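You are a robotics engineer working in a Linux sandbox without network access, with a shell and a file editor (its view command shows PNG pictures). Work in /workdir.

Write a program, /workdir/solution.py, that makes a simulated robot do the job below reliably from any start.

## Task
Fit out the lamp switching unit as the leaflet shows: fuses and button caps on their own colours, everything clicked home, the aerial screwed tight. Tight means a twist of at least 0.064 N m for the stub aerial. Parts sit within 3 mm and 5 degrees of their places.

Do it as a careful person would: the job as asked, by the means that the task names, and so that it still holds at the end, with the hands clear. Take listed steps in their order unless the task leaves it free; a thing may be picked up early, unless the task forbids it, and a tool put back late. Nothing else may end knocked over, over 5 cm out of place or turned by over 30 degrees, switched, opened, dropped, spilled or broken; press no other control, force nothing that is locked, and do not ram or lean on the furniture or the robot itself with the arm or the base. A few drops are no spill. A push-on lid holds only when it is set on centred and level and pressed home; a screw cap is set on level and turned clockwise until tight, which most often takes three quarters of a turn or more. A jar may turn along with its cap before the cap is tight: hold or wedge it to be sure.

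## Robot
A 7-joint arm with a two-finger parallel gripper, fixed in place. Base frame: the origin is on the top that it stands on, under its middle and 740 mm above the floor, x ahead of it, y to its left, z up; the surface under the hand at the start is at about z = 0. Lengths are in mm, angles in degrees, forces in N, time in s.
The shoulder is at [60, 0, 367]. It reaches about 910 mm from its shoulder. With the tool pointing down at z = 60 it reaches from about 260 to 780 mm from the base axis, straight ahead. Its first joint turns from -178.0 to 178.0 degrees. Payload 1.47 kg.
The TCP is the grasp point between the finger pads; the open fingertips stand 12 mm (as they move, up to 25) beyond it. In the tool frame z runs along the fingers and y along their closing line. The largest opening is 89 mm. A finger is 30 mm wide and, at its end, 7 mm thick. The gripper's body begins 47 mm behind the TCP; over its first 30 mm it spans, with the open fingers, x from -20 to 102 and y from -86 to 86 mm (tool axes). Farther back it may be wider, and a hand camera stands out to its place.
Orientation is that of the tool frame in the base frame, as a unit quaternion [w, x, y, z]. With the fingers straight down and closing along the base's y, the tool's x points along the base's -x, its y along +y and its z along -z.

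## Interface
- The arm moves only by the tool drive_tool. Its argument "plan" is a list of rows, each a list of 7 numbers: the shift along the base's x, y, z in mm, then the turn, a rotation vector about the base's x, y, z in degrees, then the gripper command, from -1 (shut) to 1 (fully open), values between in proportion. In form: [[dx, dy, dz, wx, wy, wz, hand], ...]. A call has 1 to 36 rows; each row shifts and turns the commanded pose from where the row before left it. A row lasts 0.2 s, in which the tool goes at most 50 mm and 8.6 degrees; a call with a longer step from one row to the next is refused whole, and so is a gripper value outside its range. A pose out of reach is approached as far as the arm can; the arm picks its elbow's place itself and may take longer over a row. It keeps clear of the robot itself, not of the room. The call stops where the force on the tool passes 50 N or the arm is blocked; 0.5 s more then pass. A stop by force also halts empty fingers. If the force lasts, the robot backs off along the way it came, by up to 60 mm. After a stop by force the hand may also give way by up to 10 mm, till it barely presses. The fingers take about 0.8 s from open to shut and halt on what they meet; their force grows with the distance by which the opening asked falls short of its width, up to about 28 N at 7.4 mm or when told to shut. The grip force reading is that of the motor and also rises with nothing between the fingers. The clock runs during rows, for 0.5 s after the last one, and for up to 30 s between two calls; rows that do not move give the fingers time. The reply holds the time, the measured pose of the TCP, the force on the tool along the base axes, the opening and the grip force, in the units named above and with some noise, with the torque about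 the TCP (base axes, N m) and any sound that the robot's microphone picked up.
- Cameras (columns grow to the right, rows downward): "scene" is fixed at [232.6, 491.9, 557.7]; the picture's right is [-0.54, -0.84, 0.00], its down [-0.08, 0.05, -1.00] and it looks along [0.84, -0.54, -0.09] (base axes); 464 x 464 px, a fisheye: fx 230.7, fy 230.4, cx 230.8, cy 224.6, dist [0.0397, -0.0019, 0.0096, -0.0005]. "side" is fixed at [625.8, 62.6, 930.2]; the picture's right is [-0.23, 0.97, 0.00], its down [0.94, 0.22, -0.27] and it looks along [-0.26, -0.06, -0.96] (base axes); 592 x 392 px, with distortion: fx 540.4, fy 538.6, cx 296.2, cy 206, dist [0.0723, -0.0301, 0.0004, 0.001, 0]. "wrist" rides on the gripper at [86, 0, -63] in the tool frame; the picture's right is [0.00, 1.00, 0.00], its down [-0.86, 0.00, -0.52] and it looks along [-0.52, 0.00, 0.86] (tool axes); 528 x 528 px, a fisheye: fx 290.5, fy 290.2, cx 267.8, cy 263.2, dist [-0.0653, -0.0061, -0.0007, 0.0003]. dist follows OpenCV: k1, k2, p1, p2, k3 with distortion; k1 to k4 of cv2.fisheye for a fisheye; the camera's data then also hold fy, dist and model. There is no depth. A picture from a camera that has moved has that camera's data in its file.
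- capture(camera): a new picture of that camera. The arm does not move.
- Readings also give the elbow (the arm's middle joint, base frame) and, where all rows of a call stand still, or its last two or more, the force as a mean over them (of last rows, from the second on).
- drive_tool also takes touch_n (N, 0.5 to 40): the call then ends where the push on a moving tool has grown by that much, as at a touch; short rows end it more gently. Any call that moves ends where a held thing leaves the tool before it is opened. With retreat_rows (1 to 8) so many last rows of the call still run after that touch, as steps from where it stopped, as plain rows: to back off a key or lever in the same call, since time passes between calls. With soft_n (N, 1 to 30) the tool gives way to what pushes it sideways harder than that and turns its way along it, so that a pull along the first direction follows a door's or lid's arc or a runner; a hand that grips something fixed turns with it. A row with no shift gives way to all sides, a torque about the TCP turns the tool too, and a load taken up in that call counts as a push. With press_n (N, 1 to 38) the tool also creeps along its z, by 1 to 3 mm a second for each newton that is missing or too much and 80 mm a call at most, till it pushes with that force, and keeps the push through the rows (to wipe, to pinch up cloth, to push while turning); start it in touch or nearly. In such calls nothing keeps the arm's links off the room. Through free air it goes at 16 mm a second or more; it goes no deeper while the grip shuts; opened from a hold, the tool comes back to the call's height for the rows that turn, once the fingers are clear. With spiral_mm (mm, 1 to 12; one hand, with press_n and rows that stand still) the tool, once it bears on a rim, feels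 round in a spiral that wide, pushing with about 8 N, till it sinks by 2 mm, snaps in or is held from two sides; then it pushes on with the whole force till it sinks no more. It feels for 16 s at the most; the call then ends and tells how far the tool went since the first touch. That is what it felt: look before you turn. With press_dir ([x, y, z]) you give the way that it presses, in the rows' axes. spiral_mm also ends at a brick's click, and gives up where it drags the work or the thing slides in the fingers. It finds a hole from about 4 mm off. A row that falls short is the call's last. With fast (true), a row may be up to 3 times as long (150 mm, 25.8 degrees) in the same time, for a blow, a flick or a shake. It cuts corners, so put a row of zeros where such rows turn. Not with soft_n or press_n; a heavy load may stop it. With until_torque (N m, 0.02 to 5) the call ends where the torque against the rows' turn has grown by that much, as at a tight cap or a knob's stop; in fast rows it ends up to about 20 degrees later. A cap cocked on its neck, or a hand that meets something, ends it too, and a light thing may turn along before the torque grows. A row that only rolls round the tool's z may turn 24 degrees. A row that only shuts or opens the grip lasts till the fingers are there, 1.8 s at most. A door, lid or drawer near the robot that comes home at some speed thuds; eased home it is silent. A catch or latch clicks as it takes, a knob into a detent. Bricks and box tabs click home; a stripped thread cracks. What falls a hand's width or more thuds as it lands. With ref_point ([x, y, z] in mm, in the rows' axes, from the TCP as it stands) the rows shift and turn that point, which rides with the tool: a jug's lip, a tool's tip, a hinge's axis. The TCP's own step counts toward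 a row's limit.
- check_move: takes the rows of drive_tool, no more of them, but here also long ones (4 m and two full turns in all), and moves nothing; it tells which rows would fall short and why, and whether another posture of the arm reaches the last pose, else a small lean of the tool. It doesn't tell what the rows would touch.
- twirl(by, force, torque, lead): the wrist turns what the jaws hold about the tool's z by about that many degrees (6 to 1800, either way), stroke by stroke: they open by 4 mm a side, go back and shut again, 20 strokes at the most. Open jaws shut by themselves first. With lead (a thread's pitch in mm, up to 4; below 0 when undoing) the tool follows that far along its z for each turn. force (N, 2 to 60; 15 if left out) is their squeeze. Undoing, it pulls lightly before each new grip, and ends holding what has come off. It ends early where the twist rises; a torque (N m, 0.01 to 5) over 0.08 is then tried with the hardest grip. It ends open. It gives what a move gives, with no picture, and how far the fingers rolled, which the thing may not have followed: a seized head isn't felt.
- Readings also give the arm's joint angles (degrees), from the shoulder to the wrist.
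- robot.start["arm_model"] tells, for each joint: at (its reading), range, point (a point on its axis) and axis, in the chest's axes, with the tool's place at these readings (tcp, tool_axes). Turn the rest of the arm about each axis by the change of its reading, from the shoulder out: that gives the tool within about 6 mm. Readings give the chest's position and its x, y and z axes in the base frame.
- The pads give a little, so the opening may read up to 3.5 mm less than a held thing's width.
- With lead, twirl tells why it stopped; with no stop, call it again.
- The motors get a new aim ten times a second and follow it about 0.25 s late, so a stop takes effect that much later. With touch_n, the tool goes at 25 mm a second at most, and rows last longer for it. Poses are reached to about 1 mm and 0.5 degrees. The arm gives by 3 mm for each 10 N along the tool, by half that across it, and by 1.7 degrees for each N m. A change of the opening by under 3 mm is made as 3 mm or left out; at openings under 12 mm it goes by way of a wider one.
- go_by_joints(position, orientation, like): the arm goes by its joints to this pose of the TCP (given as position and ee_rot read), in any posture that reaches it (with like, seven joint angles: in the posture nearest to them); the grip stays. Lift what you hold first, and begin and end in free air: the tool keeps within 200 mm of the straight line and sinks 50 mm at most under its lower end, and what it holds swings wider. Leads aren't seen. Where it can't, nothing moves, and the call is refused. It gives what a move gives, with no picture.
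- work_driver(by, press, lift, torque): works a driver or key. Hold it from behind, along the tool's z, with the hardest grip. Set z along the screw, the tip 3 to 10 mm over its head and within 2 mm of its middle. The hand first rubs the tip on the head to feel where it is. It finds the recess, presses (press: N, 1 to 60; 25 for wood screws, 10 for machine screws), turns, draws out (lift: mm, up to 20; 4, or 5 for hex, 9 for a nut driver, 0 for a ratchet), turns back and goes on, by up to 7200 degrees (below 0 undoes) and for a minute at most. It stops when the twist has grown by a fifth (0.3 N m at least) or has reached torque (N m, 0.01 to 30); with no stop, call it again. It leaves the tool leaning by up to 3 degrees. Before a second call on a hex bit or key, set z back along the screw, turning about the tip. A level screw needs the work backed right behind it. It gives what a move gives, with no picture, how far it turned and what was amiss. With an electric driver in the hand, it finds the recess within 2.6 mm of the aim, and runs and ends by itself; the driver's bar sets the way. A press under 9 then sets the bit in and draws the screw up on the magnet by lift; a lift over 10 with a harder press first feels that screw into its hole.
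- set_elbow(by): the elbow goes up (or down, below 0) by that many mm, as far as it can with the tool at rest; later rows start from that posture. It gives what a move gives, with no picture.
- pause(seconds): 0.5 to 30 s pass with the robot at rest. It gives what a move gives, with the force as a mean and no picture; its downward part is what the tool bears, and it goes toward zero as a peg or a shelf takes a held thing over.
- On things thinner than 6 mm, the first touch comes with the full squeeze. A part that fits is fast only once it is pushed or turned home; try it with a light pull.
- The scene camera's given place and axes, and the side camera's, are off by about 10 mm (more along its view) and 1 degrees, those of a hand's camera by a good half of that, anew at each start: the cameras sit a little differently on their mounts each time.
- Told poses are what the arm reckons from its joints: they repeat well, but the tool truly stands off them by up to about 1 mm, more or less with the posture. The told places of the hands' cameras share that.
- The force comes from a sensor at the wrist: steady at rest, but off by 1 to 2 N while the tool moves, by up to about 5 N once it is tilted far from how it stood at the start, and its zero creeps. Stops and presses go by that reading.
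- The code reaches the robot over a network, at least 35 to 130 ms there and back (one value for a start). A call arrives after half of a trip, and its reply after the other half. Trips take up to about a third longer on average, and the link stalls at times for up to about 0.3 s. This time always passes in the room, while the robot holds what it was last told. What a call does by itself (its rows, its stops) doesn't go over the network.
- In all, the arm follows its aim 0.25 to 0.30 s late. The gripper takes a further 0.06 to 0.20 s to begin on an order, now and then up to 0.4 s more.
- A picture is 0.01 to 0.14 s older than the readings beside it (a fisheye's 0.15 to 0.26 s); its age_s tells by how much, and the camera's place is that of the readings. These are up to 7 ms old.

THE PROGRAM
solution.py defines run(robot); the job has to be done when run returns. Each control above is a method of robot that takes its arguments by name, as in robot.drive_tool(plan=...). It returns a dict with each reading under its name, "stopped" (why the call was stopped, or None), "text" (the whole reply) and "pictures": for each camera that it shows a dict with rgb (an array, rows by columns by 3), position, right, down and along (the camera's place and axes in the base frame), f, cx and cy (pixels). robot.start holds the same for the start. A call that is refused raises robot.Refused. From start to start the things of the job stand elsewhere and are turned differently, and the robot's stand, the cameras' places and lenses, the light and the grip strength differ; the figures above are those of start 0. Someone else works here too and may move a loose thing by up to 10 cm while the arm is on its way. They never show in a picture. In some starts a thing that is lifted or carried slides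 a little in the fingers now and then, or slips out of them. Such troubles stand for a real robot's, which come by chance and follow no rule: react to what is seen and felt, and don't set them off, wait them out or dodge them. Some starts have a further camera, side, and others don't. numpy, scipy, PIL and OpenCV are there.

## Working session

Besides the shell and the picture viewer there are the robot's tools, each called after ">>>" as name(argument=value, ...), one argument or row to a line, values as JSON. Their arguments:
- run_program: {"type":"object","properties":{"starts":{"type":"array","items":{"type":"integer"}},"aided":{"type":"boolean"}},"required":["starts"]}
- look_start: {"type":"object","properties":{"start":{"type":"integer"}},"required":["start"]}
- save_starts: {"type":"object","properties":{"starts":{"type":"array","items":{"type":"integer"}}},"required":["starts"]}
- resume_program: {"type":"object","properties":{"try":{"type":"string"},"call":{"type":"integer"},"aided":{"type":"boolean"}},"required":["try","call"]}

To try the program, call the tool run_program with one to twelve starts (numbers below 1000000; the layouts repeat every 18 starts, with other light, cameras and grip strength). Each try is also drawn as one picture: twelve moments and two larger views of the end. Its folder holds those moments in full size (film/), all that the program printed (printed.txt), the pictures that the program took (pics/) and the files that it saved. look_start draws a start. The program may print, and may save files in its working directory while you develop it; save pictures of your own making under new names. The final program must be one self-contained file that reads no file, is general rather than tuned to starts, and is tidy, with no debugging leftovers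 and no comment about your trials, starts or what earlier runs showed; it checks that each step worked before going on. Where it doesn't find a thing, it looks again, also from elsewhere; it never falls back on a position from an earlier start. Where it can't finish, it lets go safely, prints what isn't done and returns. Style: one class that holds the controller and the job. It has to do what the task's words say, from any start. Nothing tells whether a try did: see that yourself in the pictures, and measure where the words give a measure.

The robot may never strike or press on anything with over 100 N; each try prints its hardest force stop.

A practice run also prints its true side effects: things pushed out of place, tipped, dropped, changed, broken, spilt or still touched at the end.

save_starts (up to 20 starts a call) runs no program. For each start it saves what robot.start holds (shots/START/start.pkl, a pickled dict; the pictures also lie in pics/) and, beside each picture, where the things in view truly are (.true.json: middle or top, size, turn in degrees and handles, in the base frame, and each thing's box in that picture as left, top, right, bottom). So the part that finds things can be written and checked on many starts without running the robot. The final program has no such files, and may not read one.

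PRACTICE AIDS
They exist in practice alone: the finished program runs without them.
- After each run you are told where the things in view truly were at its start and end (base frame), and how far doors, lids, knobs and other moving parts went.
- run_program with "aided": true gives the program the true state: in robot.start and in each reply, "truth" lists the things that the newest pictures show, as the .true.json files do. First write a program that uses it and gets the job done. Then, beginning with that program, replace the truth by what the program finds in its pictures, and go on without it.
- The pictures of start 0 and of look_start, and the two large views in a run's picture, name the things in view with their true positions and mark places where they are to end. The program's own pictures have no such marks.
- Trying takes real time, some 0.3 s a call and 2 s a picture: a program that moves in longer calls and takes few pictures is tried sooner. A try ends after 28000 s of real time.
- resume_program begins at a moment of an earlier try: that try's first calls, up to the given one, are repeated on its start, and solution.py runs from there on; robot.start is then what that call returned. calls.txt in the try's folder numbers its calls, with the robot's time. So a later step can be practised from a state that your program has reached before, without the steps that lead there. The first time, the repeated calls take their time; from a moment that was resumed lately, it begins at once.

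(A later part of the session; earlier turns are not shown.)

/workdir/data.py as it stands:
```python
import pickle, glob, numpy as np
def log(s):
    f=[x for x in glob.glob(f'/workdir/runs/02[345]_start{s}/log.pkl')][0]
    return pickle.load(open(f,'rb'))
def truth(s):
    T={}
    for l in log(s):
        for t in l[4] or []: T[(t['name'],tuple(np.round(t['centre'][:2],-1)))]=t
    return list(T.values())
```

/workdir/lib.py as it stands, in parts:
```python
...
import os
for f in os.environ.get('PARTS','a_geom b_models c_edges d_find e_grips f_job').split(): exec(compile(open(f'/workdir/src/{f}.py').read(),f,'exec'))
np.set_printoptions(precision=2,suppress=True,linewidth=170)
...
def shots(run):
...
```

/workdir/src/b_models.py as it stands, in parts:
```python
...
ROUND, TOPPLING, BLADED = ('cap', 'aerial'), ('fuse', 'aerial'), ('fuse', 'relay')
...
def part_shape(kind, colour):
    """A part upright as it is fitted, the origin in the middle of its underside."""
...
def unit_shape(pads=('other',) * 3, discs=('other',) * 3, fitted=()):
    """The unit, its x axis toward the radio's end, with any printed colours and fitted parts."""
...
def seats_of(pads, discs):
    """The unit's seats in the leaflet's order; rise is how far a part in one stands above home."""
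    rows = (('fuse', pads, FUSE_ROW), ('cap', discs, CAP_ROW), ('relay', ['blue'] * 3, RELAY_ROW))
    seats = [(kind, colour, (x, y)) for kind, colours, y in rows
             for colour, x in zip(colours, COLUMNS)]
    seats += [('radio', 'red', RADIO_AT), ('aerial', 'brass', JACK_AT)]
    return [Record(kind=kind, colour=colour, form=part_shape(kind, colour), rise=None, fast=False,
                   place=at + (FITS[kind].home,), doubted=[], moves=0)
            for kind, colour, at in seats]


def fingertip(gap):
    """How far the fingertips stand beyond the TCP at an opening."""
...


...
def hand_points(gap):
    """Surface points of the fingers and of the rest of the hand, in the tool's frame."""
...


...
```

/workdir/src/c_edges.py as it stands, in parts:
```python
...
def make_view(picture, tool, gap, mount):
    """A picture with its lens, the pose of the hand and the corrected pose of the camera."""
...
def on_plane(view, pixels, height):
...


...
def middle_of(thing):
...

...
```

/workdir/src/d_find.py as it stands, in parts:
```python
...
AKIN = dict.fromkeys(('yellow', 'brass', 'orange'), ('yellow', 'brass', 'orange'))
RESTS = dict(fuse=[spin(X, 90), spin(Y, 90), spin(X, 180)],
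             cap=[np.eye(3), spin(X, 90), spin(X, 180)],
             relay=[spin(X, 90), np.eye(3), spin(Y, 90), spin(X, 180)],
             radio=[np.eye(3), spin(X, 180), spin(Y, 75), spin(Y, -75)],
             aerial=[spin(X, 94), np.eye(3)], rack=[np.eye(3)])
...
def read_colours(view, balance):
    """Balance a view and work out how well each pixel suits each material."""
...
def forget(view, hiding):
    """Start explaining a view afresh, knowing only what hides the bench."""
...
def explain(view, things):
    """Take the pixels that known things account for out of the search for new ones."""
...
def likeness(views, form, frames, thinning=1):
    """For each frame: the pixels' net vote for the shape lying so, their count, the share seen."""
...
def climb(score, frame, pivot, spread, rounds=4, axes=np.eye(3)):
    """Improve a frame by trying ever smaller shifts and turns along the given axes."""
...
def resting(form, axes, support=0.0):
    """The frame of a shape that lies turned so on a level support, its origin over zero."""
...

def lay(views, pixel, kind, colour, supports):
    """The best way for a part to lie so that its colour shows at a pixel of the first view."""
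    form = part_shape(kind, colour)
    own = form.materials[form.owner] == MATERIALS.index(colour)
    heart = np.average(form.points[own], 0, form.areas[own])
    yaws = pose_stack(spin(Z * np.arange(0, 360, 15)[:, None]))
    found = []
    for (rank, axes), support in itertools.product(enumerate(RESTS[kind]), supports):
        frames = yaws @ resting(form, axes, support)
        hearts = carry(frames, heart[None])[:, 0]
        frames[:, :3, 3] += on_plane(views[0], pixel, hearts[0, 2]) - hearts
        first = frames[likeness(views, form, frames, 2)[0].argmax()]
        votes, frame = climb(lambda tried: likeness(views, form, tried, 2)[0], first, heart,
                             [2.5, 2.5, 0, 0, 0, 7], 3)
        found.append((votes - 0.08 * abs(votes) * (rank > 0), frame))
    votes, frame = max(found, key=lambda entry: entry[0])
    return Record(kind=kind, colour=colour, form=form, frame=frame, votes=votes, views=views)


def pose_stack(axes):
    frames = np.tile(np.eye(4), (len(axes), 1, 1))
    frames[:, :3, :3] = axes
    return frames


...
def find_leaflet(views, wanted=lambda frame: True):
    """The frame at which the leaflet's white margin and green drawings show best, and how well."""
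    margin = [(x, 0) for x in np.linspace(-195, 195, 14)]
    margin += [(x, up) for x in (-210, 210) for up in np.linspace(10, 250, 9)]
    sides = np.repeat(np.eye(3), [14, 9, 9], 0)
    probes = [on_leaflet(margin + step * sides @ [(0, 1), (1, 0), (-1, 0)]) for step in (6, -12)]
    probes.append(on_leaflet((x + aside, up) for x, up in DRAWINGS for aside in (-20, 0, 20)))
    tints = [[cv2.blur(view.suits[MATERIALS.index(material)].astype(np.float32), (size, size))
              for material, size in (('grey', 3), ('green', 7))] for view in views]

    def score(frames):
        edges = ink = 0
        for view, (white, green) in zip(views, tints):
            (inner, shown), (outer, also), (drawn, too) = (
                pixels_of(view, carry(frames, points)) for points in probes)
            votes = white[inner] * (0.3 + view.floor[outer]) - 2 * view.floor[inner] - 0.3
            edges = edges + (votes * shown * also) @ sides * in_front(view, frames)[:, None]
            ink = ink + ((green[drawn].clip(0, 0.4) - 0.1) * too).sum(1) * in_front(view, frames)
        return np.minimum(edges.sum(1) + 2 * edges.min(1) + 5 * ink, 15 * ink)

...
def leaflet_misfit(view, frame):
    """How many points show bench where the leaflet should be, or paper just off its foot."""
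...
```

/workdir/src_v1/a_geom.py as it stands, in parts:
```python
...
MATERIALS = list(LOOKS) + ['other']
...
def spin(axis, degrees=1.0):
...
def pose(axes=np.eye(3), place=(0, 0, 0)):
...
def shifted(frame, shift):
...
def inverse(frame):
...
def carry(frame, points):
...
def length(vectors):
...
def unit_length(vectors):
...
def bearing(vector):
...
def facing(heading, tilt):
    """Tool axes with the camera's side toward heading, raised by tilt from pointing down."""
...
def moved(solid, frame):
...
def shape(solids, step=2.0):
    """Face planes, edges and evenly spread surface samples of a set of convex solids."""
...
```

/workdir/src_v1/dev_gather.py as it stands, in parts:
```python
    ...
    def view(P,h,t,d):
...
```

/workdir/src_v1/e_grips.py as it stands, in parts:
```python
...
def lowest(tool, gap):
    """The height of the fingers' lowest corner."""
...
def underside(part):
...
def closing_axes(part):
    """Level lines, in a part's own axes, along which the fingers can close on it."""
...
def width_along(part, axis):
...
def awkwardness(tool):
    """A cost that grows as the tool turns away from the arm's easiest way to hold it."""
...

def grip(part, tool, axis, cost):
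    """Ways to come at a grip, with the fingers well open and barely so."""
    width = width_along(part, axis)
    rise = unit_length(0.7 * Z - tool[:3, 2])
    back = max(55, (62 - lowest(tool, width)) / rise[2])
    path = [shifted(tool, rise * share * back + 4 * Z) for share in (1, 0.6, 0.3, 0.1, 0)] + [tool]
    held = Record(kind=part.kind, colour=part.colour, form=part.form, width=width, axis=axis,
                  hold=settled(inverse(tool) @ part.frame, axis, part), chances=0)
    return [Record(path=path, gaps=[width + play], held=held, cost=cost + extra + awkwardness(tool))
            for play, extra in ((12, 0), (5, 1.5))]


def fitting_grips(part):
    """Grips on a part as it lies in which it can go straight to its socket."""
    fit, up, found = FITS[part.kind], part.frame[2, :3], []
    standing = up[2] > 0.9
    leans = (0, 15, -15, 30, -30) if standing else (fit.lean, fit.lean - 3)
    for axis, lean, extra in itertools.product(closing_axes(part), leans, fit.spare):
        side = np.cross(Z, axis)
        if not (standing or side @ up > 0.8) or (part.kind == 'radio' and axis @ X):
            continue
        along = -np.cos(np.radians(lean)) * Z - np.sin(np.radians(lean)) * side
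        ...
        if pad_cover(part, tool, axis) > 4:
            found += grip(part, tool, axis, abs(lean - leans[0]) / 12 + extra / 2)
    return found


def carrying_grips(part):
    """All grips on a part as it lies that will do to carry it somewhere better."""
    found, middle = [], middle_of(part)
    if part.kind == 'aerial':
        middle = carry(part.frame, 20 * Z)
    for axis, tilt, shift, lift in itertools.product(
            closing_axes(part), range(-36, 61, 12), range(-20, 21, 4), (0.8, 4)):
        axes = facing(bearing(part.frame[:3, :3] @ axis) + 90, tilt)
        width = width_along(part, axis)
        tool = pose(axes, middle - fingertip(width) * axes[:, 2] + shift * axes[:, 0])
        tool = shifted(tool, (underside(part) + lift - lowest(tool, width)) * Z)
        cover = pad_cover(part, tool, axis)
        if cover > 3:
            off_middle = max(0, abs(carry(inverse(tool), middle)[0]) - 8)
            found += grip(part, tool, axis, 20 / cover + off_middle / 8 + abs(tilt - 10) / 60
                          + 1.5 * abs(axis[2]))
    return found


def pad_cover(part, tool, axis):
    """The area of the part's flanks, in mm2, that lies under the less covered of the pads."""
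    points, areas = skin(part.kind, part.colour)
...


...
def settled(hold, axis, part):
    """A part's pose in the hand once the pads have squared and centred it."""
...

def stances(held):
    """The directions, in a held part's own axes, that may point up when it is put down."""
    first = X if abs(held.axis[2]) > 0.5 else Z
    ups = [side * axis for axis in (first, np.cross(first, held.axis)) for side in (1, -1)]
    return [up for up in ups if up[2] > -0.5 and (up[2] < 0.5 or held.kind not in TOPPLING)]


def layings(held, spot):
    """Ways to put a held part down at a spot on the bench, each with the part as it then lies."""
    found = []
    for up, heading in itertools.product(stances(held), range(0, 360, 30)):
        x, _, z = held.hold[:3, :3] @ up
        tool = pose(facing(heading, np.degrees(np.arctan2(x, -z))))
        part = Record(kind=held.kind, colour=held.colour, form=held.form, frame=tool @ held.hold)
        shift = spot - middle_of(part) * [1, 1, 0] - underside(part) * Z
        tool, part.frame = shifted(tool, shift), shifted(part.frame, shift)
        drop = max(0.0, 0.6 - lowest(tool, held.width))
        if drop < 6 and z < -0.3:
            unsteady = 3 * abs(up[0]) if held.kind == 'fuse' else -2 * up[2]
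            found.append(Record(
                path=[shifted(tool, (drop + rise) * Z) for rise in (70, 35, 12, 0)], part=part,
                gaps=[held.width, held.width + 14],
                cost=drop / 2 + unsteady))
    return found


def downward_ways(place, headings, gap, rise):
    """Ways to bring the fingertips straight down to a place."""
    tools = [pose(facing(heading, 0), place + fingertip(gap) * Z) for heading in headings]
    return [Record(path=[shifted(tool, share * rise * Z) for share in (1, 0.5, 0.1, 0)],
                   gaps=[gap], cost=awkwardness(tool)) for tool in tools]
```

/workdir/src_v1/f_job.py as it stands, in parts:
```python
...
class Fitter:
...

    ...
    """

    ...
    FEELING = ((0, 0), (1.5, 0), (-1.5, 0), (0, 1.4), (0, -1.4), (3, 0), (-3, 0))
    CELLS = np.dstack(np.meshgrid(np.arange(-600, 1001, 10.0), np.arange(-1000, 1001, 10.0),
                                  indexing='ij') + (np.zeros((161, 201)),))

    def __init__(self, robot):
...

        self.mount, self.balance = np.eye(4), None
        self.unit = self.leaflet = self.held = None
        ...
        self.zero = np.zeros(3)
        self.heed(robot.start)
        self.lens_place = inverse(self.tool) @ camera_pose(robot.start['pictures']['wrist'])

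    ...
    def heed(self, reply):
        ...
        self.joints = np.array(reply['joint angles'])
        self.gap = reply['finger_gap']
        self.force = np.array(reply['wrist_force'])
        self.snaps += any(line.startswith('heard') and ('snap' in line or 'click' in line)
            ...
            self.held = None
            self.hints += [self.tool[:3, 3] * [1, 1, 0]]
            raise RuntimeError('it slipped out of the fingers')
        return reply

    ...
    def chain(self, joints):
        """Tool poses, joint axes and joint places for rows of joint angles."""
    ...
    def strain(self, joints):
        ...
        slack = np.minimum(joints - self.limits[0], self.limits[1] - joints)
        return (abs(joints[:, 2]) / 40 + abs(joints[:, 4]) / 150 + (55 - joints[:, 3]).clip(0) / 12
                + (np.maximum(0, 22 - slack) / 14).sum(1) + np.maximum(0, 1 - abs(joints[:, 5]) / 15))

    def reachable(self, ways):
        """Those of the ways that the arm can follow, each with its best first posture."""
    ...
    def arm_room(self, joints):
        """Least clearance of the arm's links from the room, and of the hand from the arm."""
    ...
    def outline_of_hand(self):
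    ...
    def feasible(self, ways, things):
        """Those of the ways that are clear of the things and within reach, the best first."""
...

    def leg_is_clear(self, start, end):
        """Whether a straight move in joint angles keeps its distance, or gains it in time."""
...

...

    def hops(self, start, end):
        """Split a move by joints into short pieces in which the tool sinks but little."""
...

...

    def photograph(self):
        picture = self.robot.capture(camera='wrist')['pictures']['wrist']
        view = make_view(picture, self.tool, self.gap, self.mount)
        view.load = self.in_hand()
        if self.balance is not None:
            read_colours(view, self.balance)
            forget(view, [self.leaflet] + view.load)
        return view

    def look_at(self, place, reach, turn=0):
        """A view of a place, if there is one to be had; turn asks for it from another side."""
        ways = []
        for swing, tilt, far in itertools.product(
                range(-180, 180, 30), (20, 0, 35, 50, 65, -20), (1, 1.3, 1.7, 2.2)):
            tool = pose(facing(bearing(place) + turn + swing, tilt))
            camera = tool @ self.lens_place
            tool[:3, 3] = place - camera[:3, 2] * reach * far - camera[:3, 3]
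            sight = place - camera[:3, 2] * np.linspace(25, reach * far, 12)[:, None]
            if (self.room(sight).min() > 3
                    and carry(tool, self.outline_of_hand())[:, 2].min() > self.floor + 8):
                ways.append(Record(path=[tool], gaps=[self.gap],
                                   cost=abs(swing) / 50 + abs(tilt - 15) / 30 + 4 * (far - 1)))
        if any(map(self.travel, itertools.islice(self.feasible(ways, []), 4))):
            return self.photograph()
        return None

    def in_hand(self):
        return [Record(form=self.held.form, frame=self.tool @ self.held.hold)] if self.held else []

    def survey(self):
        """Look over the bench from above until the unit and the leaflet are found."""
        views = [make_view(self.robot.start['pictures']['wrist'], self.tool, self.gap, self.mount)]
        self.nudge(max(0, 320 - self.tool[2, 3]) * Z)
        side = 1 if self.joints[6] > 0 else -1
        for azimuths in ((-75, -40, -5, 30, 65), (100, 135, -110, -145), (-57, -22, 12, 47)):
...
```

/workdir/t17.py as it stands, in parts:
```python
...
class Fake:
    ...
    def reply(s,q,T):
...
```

View /workdir/tmp/v.png

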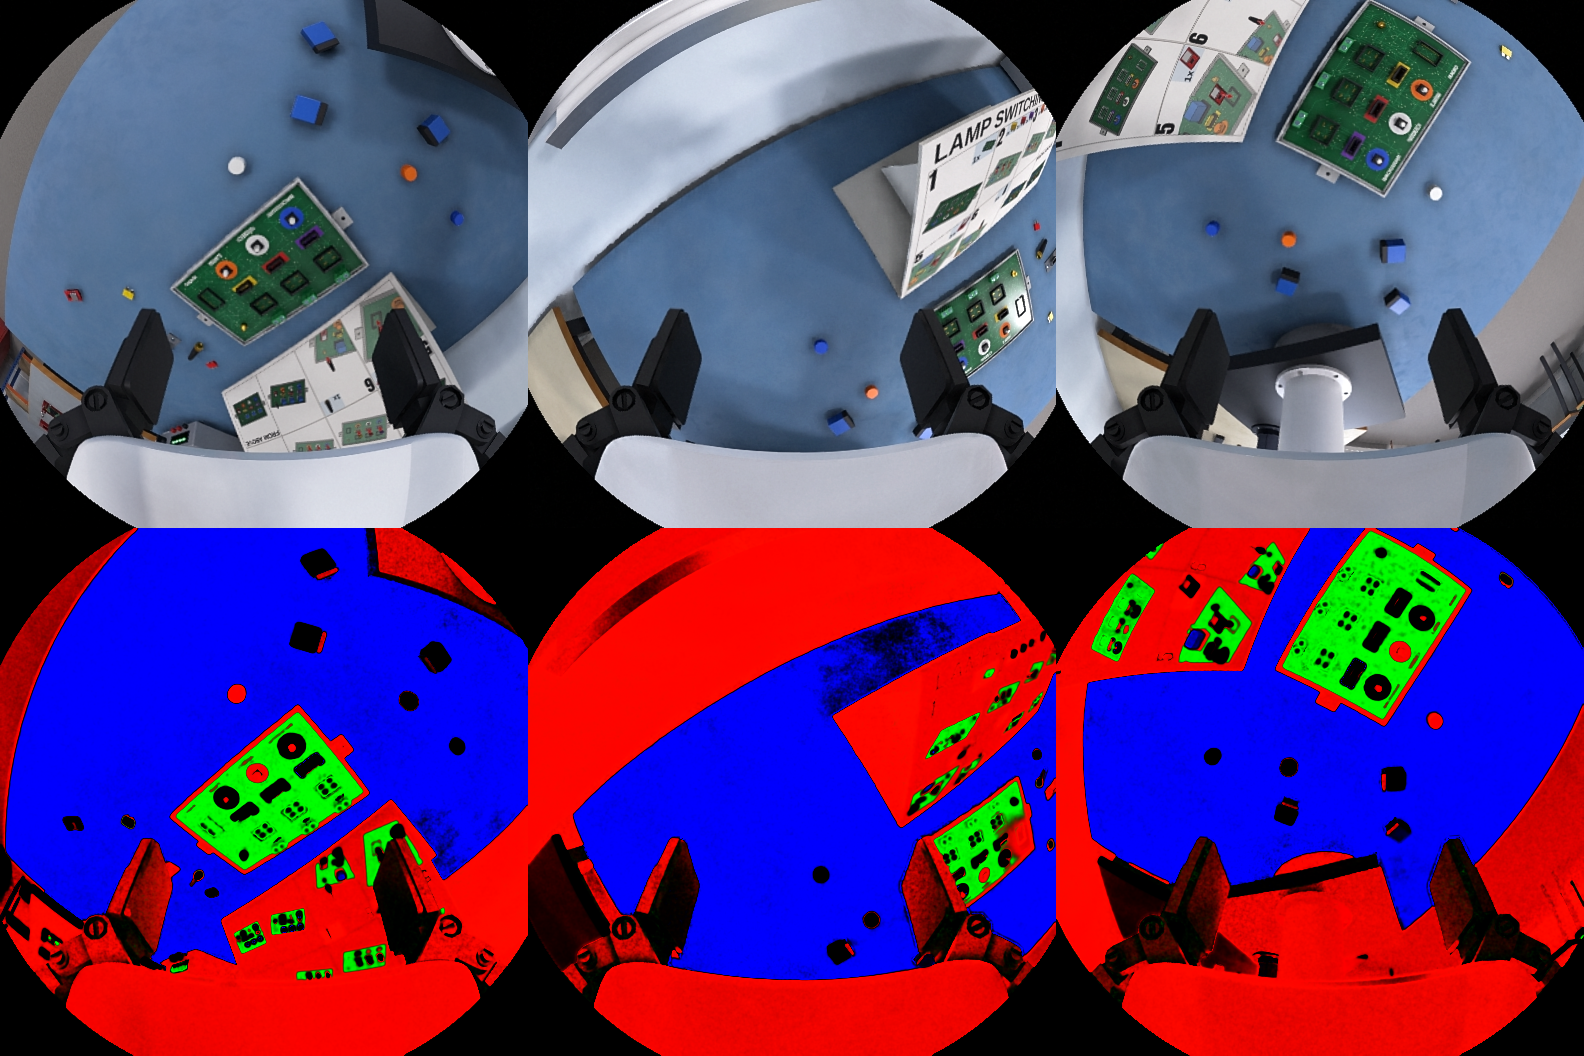

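```bash
cd /workdir; cat > ed.py <<'E'
def sub(path, old, new):
    path='/workdir/src/'+path+'.py'
    s=open(path).read(); assert s.count(old)==1,(path,old[:60],s.count(old)); open(path,'w').write(s.replace(old,new))
def between(path, start, end, new):
    path='/workdir/src/'+path+'.py'
    s=open(path).read(); assert s.count(start)==1,(start,s.count(start)); a=s.index(start); b=s.index(end,a) if end else len(s); open(path,'w').write(s[:a]+new+s[b:])
E
python - <<'E'
from ed import *
sub('d_find',"for step in (6, -12)]","for step in (16, -16)]")
sub('d_find',"votes = white[inner] * (0.3 + view.floor[outer]) - 2 * view.floor[inner] - 0.3","""paper = np.maximum(white[inner], green[inner])
            votes = paper * (0.3 + view.floor[outer]) - view.floor[inner] - 0.3""")
E
python t28.py
cat > t30.py <<'E'
from lib import *
for run in sys.argv[1:]:
    S=shots(run); out=[]
    F=None
    for i in range(6,min(len(S),130)):
        for t in S[i]['truth']:
            if t['name']=='leaflet':
                G=pose(spin(Z,t['yaw']),t['centre'][:2]+[0])
                if F is None: F=last=G
                if length((G-last)[:3,3])>8: out.append(f'<MOVED {i} {(inverse(F)@G)[:2,3].round()} {t["tilt"]}>'); last=G
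        if F is None or i<11: continue
        s=S[i]; pic=json.load(open(s['file'][:-3]+'json')); pic['rgb']=np.array(Image.open(s['file']).convert('RGB'))
        v=make_view(pic,s['tool'],s['gap'],S[-1]['mount']); read_colours(v,S[-1]['balance']); forget(v,[])
        m=leaflet_misfit(v,F)
        # what shifts would be noticed
        seen=[leaflet_misfit(v,F@pose(place=d))>=6 for d in ((90,0,0),(-90,0,0),(0,60,0),(0,-60,0))]
        out.append(f'{m}' if m else '.' if not any(seen) else '+' if all(seen) else '-')
    print(run,' '.join(out),flush=True)
E
(python t30.py 032_start4 032_start1 032_start13 028_start0 032_start9 > tmp/o1 &  python t30.py 032_start5 032_start6 032_start14 032_start16 028_start2 032_start17 > tmp/o2; wait; cat tmp/o1 tmp/o2)
```

```text
032_start1 5 104 [-4. -6.  1.] 0.4s
032_start4 5 134 [ 3.  2. -2.] 0.4s
032_start5 5 109 [-6.  7.  0.] 0.4s
032_start6 5 96 [-11.  -9.  -0.] 0.4s
032_start9 5 77 [ -6. -10.   0.] 0.4s
032_start13 5 152 [ 1.  4. -2.] 0.4s
032_start14 5 136 [-10.   4.   0.] 0.4s
032_start16 5 93 [-4. -4. -0.] 0.4s
032_start17 5 59 [-2. -7. -2.] 0.4s
028_start0 5 130 [ 8. -3. -2.] 0.4s
028_start2 5 131 [ 2.  1. -2.] 0.4s
['start', 'outer', 'outer', 'outer', 'outer', 'outer', 'inner', 'inner', 'inner', 'unit', 'unit', 'unit', 'unit', 'red fuse', 'stub aerial', 'white button cap']
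0 6 216 [-3. -0. -1.] 0.6s
1 6 146 [ 0. -6.  1.] 0.5s
2 6 182 [-3.  2.  1.] 0.6s
3 6 93 [-5.  3. -1.] 0.6s
4 6 142 [-6. -3.  1.] 0.6s
5 6 134 [-4.  0. -1.] 0.6s
6 6 144 [ 3. -2. -0.] 0.5s
7 6 144 [-6. -3.  1.] 0.6s
8 6 160 [-1. -5. -0.] 0.6s
9 6 103 [-3. -2.  0.] 0.5s
10 6 172 [ 6.  1. -1.] 0.6s
11 6 219 [-9.  4.  1.] 0.6s
12 6 128 [-1. -3. -1.] 0.6s
13 6 176 [-1. -2.  1.] 0.6s
14 6 223 [-0. -4. -1.] 0.6s
15 6 203 [-6.  1.  1.] 0.6s
16 6 128 [-6. -0.  1.] 0.7s
17 6 97 [-7.  6. -0.] 0.6s
032_start4 - - - - - - 5 + - - - + - + - <MOVED 26 [ 1. 22.] 0> + - . <MOVED 29 [ 3. 40.] 0> 9 . . 42 39 - . 11 18 . . 58 . . . 18 . 20 . 22 30 55 6 - 28 54 8 21 22 11 7 . . . 34 - - 4 - 9 16 - . - . 39 14 . <MOVED 77 [ 6. 49.] 0> 46 13 28 37 46 14 - 28 47 14 22 21 14 12 3 - 17 9 . 23 . . 24 25 16 . <MOVED 103 [ 4. 59.] 0> 22 16 . - 5 15 26 25 4 4 4 - . . . - 3 2 3 8 5 . . . 8 1 8
032_start1 . . . . - 7 + + + - - + - - . . . + 7 - . . + 6 + . - - - - - - - - - - - - - - - - - . . . . . - - . . . + 7 + . - - - . - 5 - - - - - + + - - + - + + - + + - . 1 - + . . - - . . - 1 + + - + - + - - + - + + - + - - - - - + - - - . . + 4
032_start13 - . . . . + . . . - 1 - . . . . . . . . . . . . . . - - - - - - - - . - - - - - - 1 + . . . - . . . . - + . . . 3 . . . . . . . + + + + . . . - -
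028_start0 + . . . + - . . + . 2 . 1 4 . . + - 3 - - - . . - . - - . . - . - . . . - - . - . . - - . . . . - - . - . . - - - - . . - - . - . . - - . . . . . . . . . . - . . . . . . . - . . . . 4 + . 3 . . . 1 . . . 3 . 1 - - - - - - + . . . - + - .
032_start9 - - . - - 1 + - . - <MOVED 21 [-14.  24.] 0> - . . 10 11 . 1 - 1 10 . . <MOVED 33 [ 146. -339.] 121> 54 60 . 19 . <MOVED 38 [ 191. -484.] 117> . 5 60 13 <MOVED 42 [ 216. -516.] 116> 54 35 . . <MOVED 46 [  98. -282.] 8> 61 <MOVED 47 [ 102. -296.] 8> 67 51 48 60 67 54 48 60 68 . 17 . <MOVED 59 [ 350. -407.] 0> . <MOVED 60 [ 350. -305.] 0> 46 20 - . <MOVED 64 [ 359. -317.] 0> . . . 54 <MOVED 68 [ 384. -265.] 0> 11 . . 58 . 19 13 . 30 . . . 26 54 60 . . 58 21 . 54 21 16 53 8 <MOVED 93 [ 382. -330.] 0> . <MOVED 94 [ 402. -355.] 0> . . . 39 7 5 16 53 6 54 7 . . . 34 40 . 13 . 53 - 4 . 46 . 21 60 . . - 34 34 . . 36 .
032_start5 
032_start6 1 + - - . - - - + . . . - - . - . . . . - - - . - - - - . - - + - . - - + . . . . . . . - - - - . . . . + . . . + - . - - + . . - - - - - - - - - - - - - - - - - - - - - - - - - . . . . - . - . . . - . . . - - - + - . . . . - - -
032_start14 + 1 - 1 . . . - + 1 - 1 - + - . - + 2 + 1 1 - - - - - + - - . 2 - . - - + 1 + + 1 - - 6 . . . 1 + 1 - - - . - - . . 2 - - - . 4 + + - + - . - . + . .
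032_start16 . - . 9 5 5 4 - - . . 9 5 4 3 4 9 + - . + - - - + - - + 5 + 7 . 1 + . - 1 . . + - . - 1 1 . . 6 + . 1 3 2 6 + . - - - - 1 1 + - - . . + 4 + - - . . 6 5 8 5 4 7 4 8 5 - - . . 7 2 7 3 . . - - + - - - - - - . - - . - - . 2 - . - - . - - . -
028_start2 - . . . - - - + + - - . . . + - + - - . . - + - + . . - - - . . . + - - . . . - - - . . . + - + . . . + - - . . . - - + . . . + - - . . . - - + . - - - . + . . . - . - . . . - . - . . . - . + . . . - . - . . . - . - . . . - . - . . . - .
032_start17 - + - - . - <MOVED 17 [ 267. -109.] 0> 24 <MOVED 18 [ 278. -199.] 1> 27 . 10 . . 8 53 . 21 <MOVED 27 [ 326. -299.] 2> 3 . 18 <MOVED 30 [ 360. -284.] 2> 41 40 . 60 . - - . 25 20 2 . 6 54 . . . . 25 <MOVED 49 [ 302. -124.] 0> . . . 52 . 31 46 . . 25 18 51 37 . 44 . - 2 . 9 40 16 . . - <MOVED 74 [ 248. -764.] 5> . . . . . 20 3 . . 36 - . . . 9 . . . 24 24 - 12 . 32 . . . . . . 50 1 . 12 54 . - . . 21 - 38 - 11 . 9 - - 23 - 14 27 . . . .
```

```bash
cd /workdir; grep -oh 'racrac[^|]*' runs/032_*/printed.txt runs/028_*/printed.txt runs/033_*/printed.txt | cut -c1-90; grep -h FOUND runs/032_*/printed.txt runs/028_*/printed.txt | sed -e 's/.*FOUND \(......\).* m\([0-9.]*\) s\([0-9.]*\).*/\1 \2 \3/' | sort | awk '{k=$1; m[k]=m[k]" "$2"/"$3} END{for(k in m) print k, substr(m[k],1,200)}'; grep -h 'stock' runs/032_*/printed.txt | tr '|' '\n' | grep -o 'm[0-9.]* s[0-9.]*' | awk '{m=substr($1,2);s=substr($2,2); b=int(m*10)" "int(s*10); c[b]++} END{for(i=1;i<9;i++){l=i": "; for(j=0;j<=10;j++) l=l sprintf("%4d",c[i" "j]); print l}}'
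```

```text
racrac[803.5  80.8   6.5] up[ 0. -0.  1.] m0.40 s0.47 
racrac[ 589.1 -403.9    6.5] up[-0.  0.  1.] m0.38 s0.50 
racrac[229.7 -23.8   6.5] up[ 0. -0.  1.] m0.56 s0.53 
racrac[ 696.4 -440.8    6.5] up[0. 0. 1.] m0.52 s0.52 
racrac[ 731.3 -335.     6.5] up[0. 0. 1.] m0.51 s0.46 
racrac[ 610.3 -426.     6.5] up[-0.  0.  1.] m0.39 s0.45 
racrac[ 474.1 -141.7    6.5] up[ 0. -0.  1.] m0.39 s0.09 
racrac[ 697.2 -441.     6.5] up[0. 0. 1.] m0.49 s0.45 
racrac[ 693.9 -441.2    6.5] up[-0.  0.  1.] m0.45 s0.48 
racrac[ 624.5 -442.4    6.5] up[0. 0. 1.] m0.50 s0.58 
racrac[ 731.8 -405.7    6.5] up[0. 0. 1.] m0.42 s0.46 
racrac[ 644.7 -249.2    6.5] up[0. 0. 1.] m0.37 s0.41 
racrac[ 650.9 -397.4    6.5] up[0. 0. 1.] m0.39 s0.34 
racrac[803.9  81.    6.5] up[-0.  0.  1.] m0.50 s0.53 
racrac[ 696.5 -440.9    6.5] up[0. 0. 1.] m0.51 s0.48 
purfus  0.30/0.69 0.32/0.67 0.32/0.68 0.35/0.90 0.38/0.69 0.38/0.77 0.39/0.70 0.41/0.70 0.41/0.74 0.41/0.79 0.41/0.81 0.42/0.80 0.46/0.74 0.46/0.75 0.47/0.75 0.47/0.77 0.48/0.73 0.48/0.73 0.48/0.78 0.49/0.66
oracap  0.46/0.92 0.48/0.94 0.50/0.52 0.50/0.70 0.55/0.74 0.56/0.60 0.57/0.95 0.61/0.94 0.64/0.92 0.64/0.96
yelfus  0.34/0.87 0.38/0.58 0.40/0.52 0.44/0.80 0.45/0.82 0.46/0.79 0.48/0.67 0.54/0.41 0.55/0.82 0.56/0.59 0.57/0.62 0.57/0.63 0.58/0.53 0.59/0.62 0.59/0.63 0.59/0.77 0.60/0.55 0.60/0.58 0.60/0.60 0.60/0.62
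redrad  0.36/0.67 0.37/0.84 0.39/0.84 0.40/0.77 0.40/0.82 0.41/0.78 0.43/0.84 0.45/0.85 0.47/0.89 0.47/0.91 0.49/0.92 0.49/0.94 0.49/0.98 0.50/0.86 0.52/0.92
redfus  0.33/0.73 0.38/0.69 0.38/0.82 0.39/0.68 0.40/0.68 0.41/0.79 0.44/0.72 0.46/0.78 0.46/0.84 0.48/0.68 0.48/0.76 0.48/0.77 0.48/0.87 0.49/0.58 0.49/0.89 0.50/0.73 0.50/0.75 0.50/0.76 0.50/0.76 0.50/0.77
whicap  0.61/0.83 0.61/0.84 0.61/0.84 0.61/0.85 0.61/0.86 0.61/0.86 0.61/0.86 0.61/0.89 0.62/0.32 0.62/0.80 0.62/0.83 0.62/0.86 0.62/0.86 0.62/0.87 0.63/0.41 0.64/0.76 0.64/0.83 0.65/0.77 0.65/0.78 0.65/0.78
braaer  0.41/0.67 0.41/0.78 0.44/0.77 0.47/0.91 0.49/0.72 0.52/0.62 0.52/0.78 0.53/0.70 0.56/0.57 0.56/0.60 0.56/0.63 0.56/0.67 0.56/0.68 0.56/0.81 0.57/0.58 0.57/0.60 0.57/0.62 0.57/0.65 0.58/0.62 0.58/0.77
blurel  0.32/0.82 0.32/0.86 0.34/0.88 0.34/0.91 0.34/0.95 0.35/0.86 0.35/0.90 0.35/0.96 0.36/0.78 0.36/0.78 0.37/0.76 0.38/0.77 0.38/0.83 0.41/0.89 0.43/0.75 0.43/0.80 0.43/0.81 0.43/0.87 0.43/0.88 0.43/0.91
blucap  0.46/0.56 0.56/0.86 0.58/0.53 0.60/1.00 0.61/0.97 0.61/0.99 0.61/1.00 0.62/0.87 0.62/0.89 0.62/0.89 0.62/0.91 0.62/0.92 0.62/0.93 0.62/0.93 0.62/0.97 0.62/0.99 0.62/0.99 0.63/0.89 0.63/0.91 0.63/0.92
1:    7   6   2   7   3  16  11   8   6   4   2
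2:   25  19  17  16  18  27  35  23  38  21   9
3:   39  14  18  13  11  32  31  48  93  99  19
4:   33   8  19  25  16  24  57  96 131 148  34
5:   28  12  10  12   9  43  92 126 114  78  72
6:   18   4  12   8   7  31  55  82 107 103  61
7:    0   1   7   3   1   3   5  22  29  53  30
8:    0   0   0   0   0   0   0   0   0   0   0
```

```bash
cd /workdir; python - <<'E'
from ed import *
# ---------------- grips
between('e_grips','def carrying_grips','def pad_cover','''def carrying_grips(part):
    """All grips on a part as it lies that will do to carry it somewhere better."""
    found = []
    middle = carry(part.frame, 20 * Z) if part.kind == 'aerial' else middle_of(part)
    height = np.ptp(carry(part.frame, part.form.corners)[:, 2])
    for axis, tilt, shift, lift in itertools.product(
            closing_axes(part), range(-36, 61, 12), range(-20, 21, 4), (0.8, 4, 10)):
        axes = facing(bearing(part.frame[:3, :3] @ axis) + 90, tilt)
        width = width_along(part, axis)
        tool = pose(axes, middle - fingertip(width) * axes[:, 2] + shift * axes[:, 0])
        tool = shifted(tool, (underside(part) + lift - lowest(tool, width)) * Z)
        if lift < height - 3 and (cover := pad_cover(part, tool, axis)) > 3:
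            held = holding(part, tool, axis)
            off_middle = max(0, abs(carry(inverse(tool), middle)[0]) - 8)
            cost = (20 / cover + off_middle / 8 + abs(tilt - 10) / 60 + 1.5 * abs(axis[2])
                    + min([stance.cost for stance in stances(held)], default=np.inf))
            found += grip(held, tool, cost) if cost < np.inf else []
    return found


''')
between('e_grips','def grip(','def fitting_grips','''def holding(part, tool, axis):
    """A part as it will be held; chances counts the tries at its socket that this grip gets."""
    return Record(kind=part.kind, colour=part.colour, form=part.form, axis=axis, chances=0,
                  width=width_along(part, axis), hold=settled(inverse(tool) @ part.frame, axis, part))


def grip(held, tool, cost):
    """Ways to come at a grip, with the fingers well open and barely so."""
    rise = unit_length(0.7 * Z - tool[:3, 2])
    back = max(55, (62 - lowest(tool, held.width)) / rise[2])
    path = [shifted(tool, rise * share * back + 4 * Z) for share in (1, 0.6, 0.3, 0.1, 0)] + [tool]
    cost += awkwardness(tool)
    return [Record(path=path, gaps=[held.width + play], held=held, cost=cost + extra)
            for play, extra in ((12, 0), (5, 1.5))]


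''')
sub('e_grips',"found += grip(part, tool, axis, abs(lean - leans[0]) / 12 + extra / 2)","found += grip(holding(part, tool, axis), tool, abs(lean - leans[0]) / 12 + extra / 2)")
between('e_grips','def stances','def downward_ways','''def stances(held):
    """Ways to hold a part on the bench, over the origin, or as little above it as the hand allows.

    The radio board leans when it is set on edge, so as to tip the right way.
    """
    first, found = X if abs(held.axis[2]) > 0.5 else Z, []
    for up in [side * axis for axis in (first, np.cross(first, held.axis)) for side in (1, -1)]:
        if up[2] < -0.5 or (up[2] > 0.5 and held.kind in TOPPLING):
            continue
        x, _, z = held.hold[:3, :3] @ (up + 0.25 * Z * (held.kind == 'radio'))
        tool = pose(facing(0, np.degrees(np.arctan2(x, -z))))
        part = Record(form=held.form, frame=tool @ held.hold)
        tool = shifted(tool, -middle_of(part) * [1, 1, 0] - underside(part) * Z)
        body = carry(tool, hand_points(round(held.width))[1])
        drop = max(0.0, 0.6 - lowest(tool, held.width), 8 - body[:, 2].min())
        if drop < 16:
            unsteady = 3 * abs(up[0]) if held.kind == 'fuse' else -2 * up[2]
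            found.append(Record(tool=tool, drop=drop, cost=drop / 2 + unsteady))
    return found


def layings(held, spot):
    """Ways to put a held part down at a spot on the bench, each with the part as it then lies."""
    found = []
    for stance, heading in itertools.product(stances(held), range(0, 360, 30)):
        tool = pose(spin(Z, heading), spot) @ stance.tool
        found.append(Record(
            path=[shifted(tool, (stance.drop + rise) * Z) for rise in (70, 35, 12, 0)],
            part=Record(kind=held.kind, colour=held.colour, form=held.form, frame=tool @ held.hold),
            gaps=[held.width, held.width + 14], cost=stance.cost))
    return found


''')
# ---------------- find
sub('d_find',"fuse=[spin(X, 90), spin(Y, 90), spin(X, 180)]","fuse=[spin(X, 90), spin(Y, 90), spin(X, 180), np.eye(3)]")
between('d_find','def lay(','def pose_stack','''def heart_of(form, colour):
    """The middle of those surfaces of a shape that have a colour."""
    own = form.materials[form.owner] == MATERIALS.index(colour)
    return np.average(form.points[own], 0, form.areas[own])


def lay(views, pixel, kind, colour, supports, spread=(2.5, 2.5, 0, 0, 0, 7), rounds=3):
    """The best way for a part to lie so that its colour shows at a pixel of the first view."""
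    def score(frames):
        return likeness(views, form, frames, 2)[0]

    form = part_shape(kind, colour)
    heart, yaws = heart_of(form, colour), pose_stack(spin(Z * np.arange(0, 360, 15)[:, None]))
    found = []
    for (rank, axes), support in itertools.product(enumerate(RESTS[kind]), supports):
        frames = yaws @ resting(form, axes, support)
        hearts = carry(frames, heart[None])[:, 0]
        frames[:, :3, 3] += on_plane(views[0], pixel, hearts[0, 2]) - hearts
        votes, frame = climb(score, frames[score(frames).argmax()], heart, spread, rounds)
        found.append((votes - 0.08 * abs(votes) * (rank > 0), frame))
    votes, frame = max(found, key=lambda entry: entry[0])
    return Record(kind=kind, colour=colour, form=form, frame=frame, votes=votes, views=views)


''')
sub('b_models',"doubted=[], moves=0)","doubted=[], tried=[], spots=[], presses=0)")

# ---------------- job
J='f_job'
sub(J,"""    CELLS = np.dstack(""","""    PATIENCE = 5400
    CELLS = np.dstack(""")
between(J,"        self.mount, self.balance = np.eye(4), None","        self.heed(robot.start)",'''        self.troubles = RuntimeError, ValueError, robot.Refused
        self.mount, self.balance = np.eye(4), None
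        self.unit = Record(form=unit_shape(), frame=None)
        self.leaflet = self.wall = self.held = None
        self.loose, self.seats, self.printed = [], [], ()
        self.bench, self.bare, self.known, self.seen = np.zeros((4,) + self.CELLS.shape[:2], bool)
        self.to_clutter = self.to_wall = np.full(self.bare.shape, 1e3)
        self.hope = np.zeros(self.bare.shape)
        self.floor, self.wary, self.slack = 270, False, 12
        self.opening = robot.start['finger_gap']
        self.snaps, self.zero = 0, np.zeros(3)
''')
sub(J,"        self.gap = reply['finger_gap']\n","        self.gap, self.clock = reply['finger_gap'], reply['time_s']\n")
sub(J,"            self.hints += [self.tool[:3, 3] * [1, 1, 0]]\n","            self.hope_for(self.tool[:3, 3], 70, 40)\n")
sub(J,"""        return (abs(joints[:, 2]) / 40 + abs(joints[:, 4]) / 150 + (55 - joints[:, 3]).clip(0) / 12
                + (np.maximum(0, 22 - slack) / 14).sum(1) + np.maximum(0, 1 - abs(joints[:, 5]) / 15))
""","""        return (abs(joints[:, 2]) / 40 + abs(joints[:, 4]) / 150 + (55 - joints[:, 3]).clip(0) / 12
                + (-22 - joints[:, 1]).clip(0) / 5 + (22 - slack).clip(0).sum(1) / 14
                + (1 - abs(joints[:, 5]) / 15).clip(0))
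""")
between(J,"    def leg_is_clear","    def hops(",'''    def clearances(self, joints):
        """Per posture: the hand's room from tall things, its height over low ones, the arm's room."""
        points = carry(self.chain(joints)[0], self.outline_of_hand())
        return np.c_[self.room(points).min(1), points[..., 2].min(1) - self.floor + 10,
                     self.arm_room(joints)]

    def leg_room(self, start, end):
        """The least clearances on a straight move in joint angles, but for those near its ends."""
        joints = np.linspace(start, end, int(abs(end - start).max() / 3) + 3)
        room = self.clearances(joints)
        gain = 0.3 * np.linspace(0, abs(end - start).max(), len(joints))[:, None] - 3
        return np.where(room < np.minimum(room[0] + gain, room[-1] + gain[::-1]), room, 99).min(0)

    def waypoints(self, start, goal):
        """Roomy postures near the straight move to a goal, with the hand raised or drawn in."""
        random, count = np.random.default_rng(0), 450
        bases = start + (goal - start) * (np.arange(count) % 3 / 2)[:, None]
        changes = random.uniform(0.1, 1, (count, 1)) * random.normal(
            [0, -25, 0, 8, 0, 0, 0], [14, 18, 0, 25, 15, 20, 0], (count, 7))
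        changes[:, 5] -= 0.6 * (changes[:, 1] + changes[:, 3]) * np.cos(np.radians(bases[:, 4]))
        joints = np.clip(bases + changes, self.limits[0] + 10, self.limits[1] - 10)
        return joints[(joints[:, 1] > -30) & (joints[:, 3] > 40)
                      & (self.chain(joints)[0][:, 2, 3] < 470)
                      & (self.clearances(joints).min(1) > 20)]

    def routes(self, goal):
        """Lists of postures that lead to the goal by clear straight moves in joint angles."""
        @lru_cache(maxsize=None)
        def room(first, second):
            return self.leg_room(stops[first], stops[second])

        stops = [self.joints, goal]
        if (room(0, 1) >= [45, 20, 20]).all():
            yield self.hops(*stops)
        stops = np.vstack([stops, self.waypoints(*stops)])
        spans = length((stops[:, None] - stops) * [1, 1, 1, 0.7, 0.4, 0.4, 0.1])
        spans += 8 * (spans > 0)
        order = np.argsort(spans[0][:, None] + spans + spans[1], None)
        for wanted, effort in (([45, 20, 20], 60), ([20, 20, 20], 350)):
            for first, second in zip(*np.unravel_index(order, spans.shape)):
                legs = [(a, b) for a, b in ((0, first), (first, second), (second, 1)) if a != b]
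                if room.cache_info().misses > effort:
                    break
                if all((room(*leg) >= wanted).all() for leg in sorted(legs, key=min)):
                    yield [hop for a, b in legs for hop in self.hops(stops[a], stops[b])]

''')
between(J,"    def photograph(self)","    def in_hand(",'''    def photograph(self):
        """A view from the hand; it also serves to notice that the leaflet has been moved."""
        picture = self.robot.capture(camera='wrist')['pictures']['wrist']
        view = make_view(picture, self.tool, self.gap, self.mount)
        view.load = self.in_hand()
        if self.balance is not None:
            read_colours(view, self.balance)
            forget(view, view.load)
            explain(view, [self.unit])
            if self.wary and leaflet_misfit(view, self.leaflet.frame) > self.slack:
                self.wary, self.slack = False, self.slack + 6
                raise RuntimeError('the leaflet has been moved')
            explain(view, [self.leaflet])
        return view

    def look_at(self, place, reach, turn=0):
        """A view of a place, if there is one to be had; turn asks for it from another side."""
        ways = []
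        for swing, tilt, far in itertools.product(
                range(-180, 180, 30), (20, 0, 35, 50, 65, -20), (1, 1.3, 1.7, 2.2)):
            tool = pose(facing(bearing(place) + turn + swing, tilt))
            camera = tool @ self.lens_place
            tool[:3, 3] = place - camera[:3, 2] * reach * far - camera[:3, 3]
            sight = place - camera[:3, 2] * np.linspace(25, reach * far, 12)[:, None]
            hand = carry(tool, self.outline_of_hand())
            if self.room(sight).min() > 3 and hand[:, 2].min() > self.floor + 8:
                cost = (abs(swing) / 50 + abs(tilt - 15) / 30 + 4 * (far - 1)
                        + max(0, 60 - self.room(hand).min()) / 25)
                ways.append(Record(path=[tool], gaps=[self.gap], cost=cost))
        if any(map(self.travel, itertools.islice(self.feasible(ways, []), 4))):
            return self.photograph()
        return None

''')
E
grep -n "explain(view, \[self.unit\])" src/f_job.py
```

```text
323:            explain(view, [self.unit])
```

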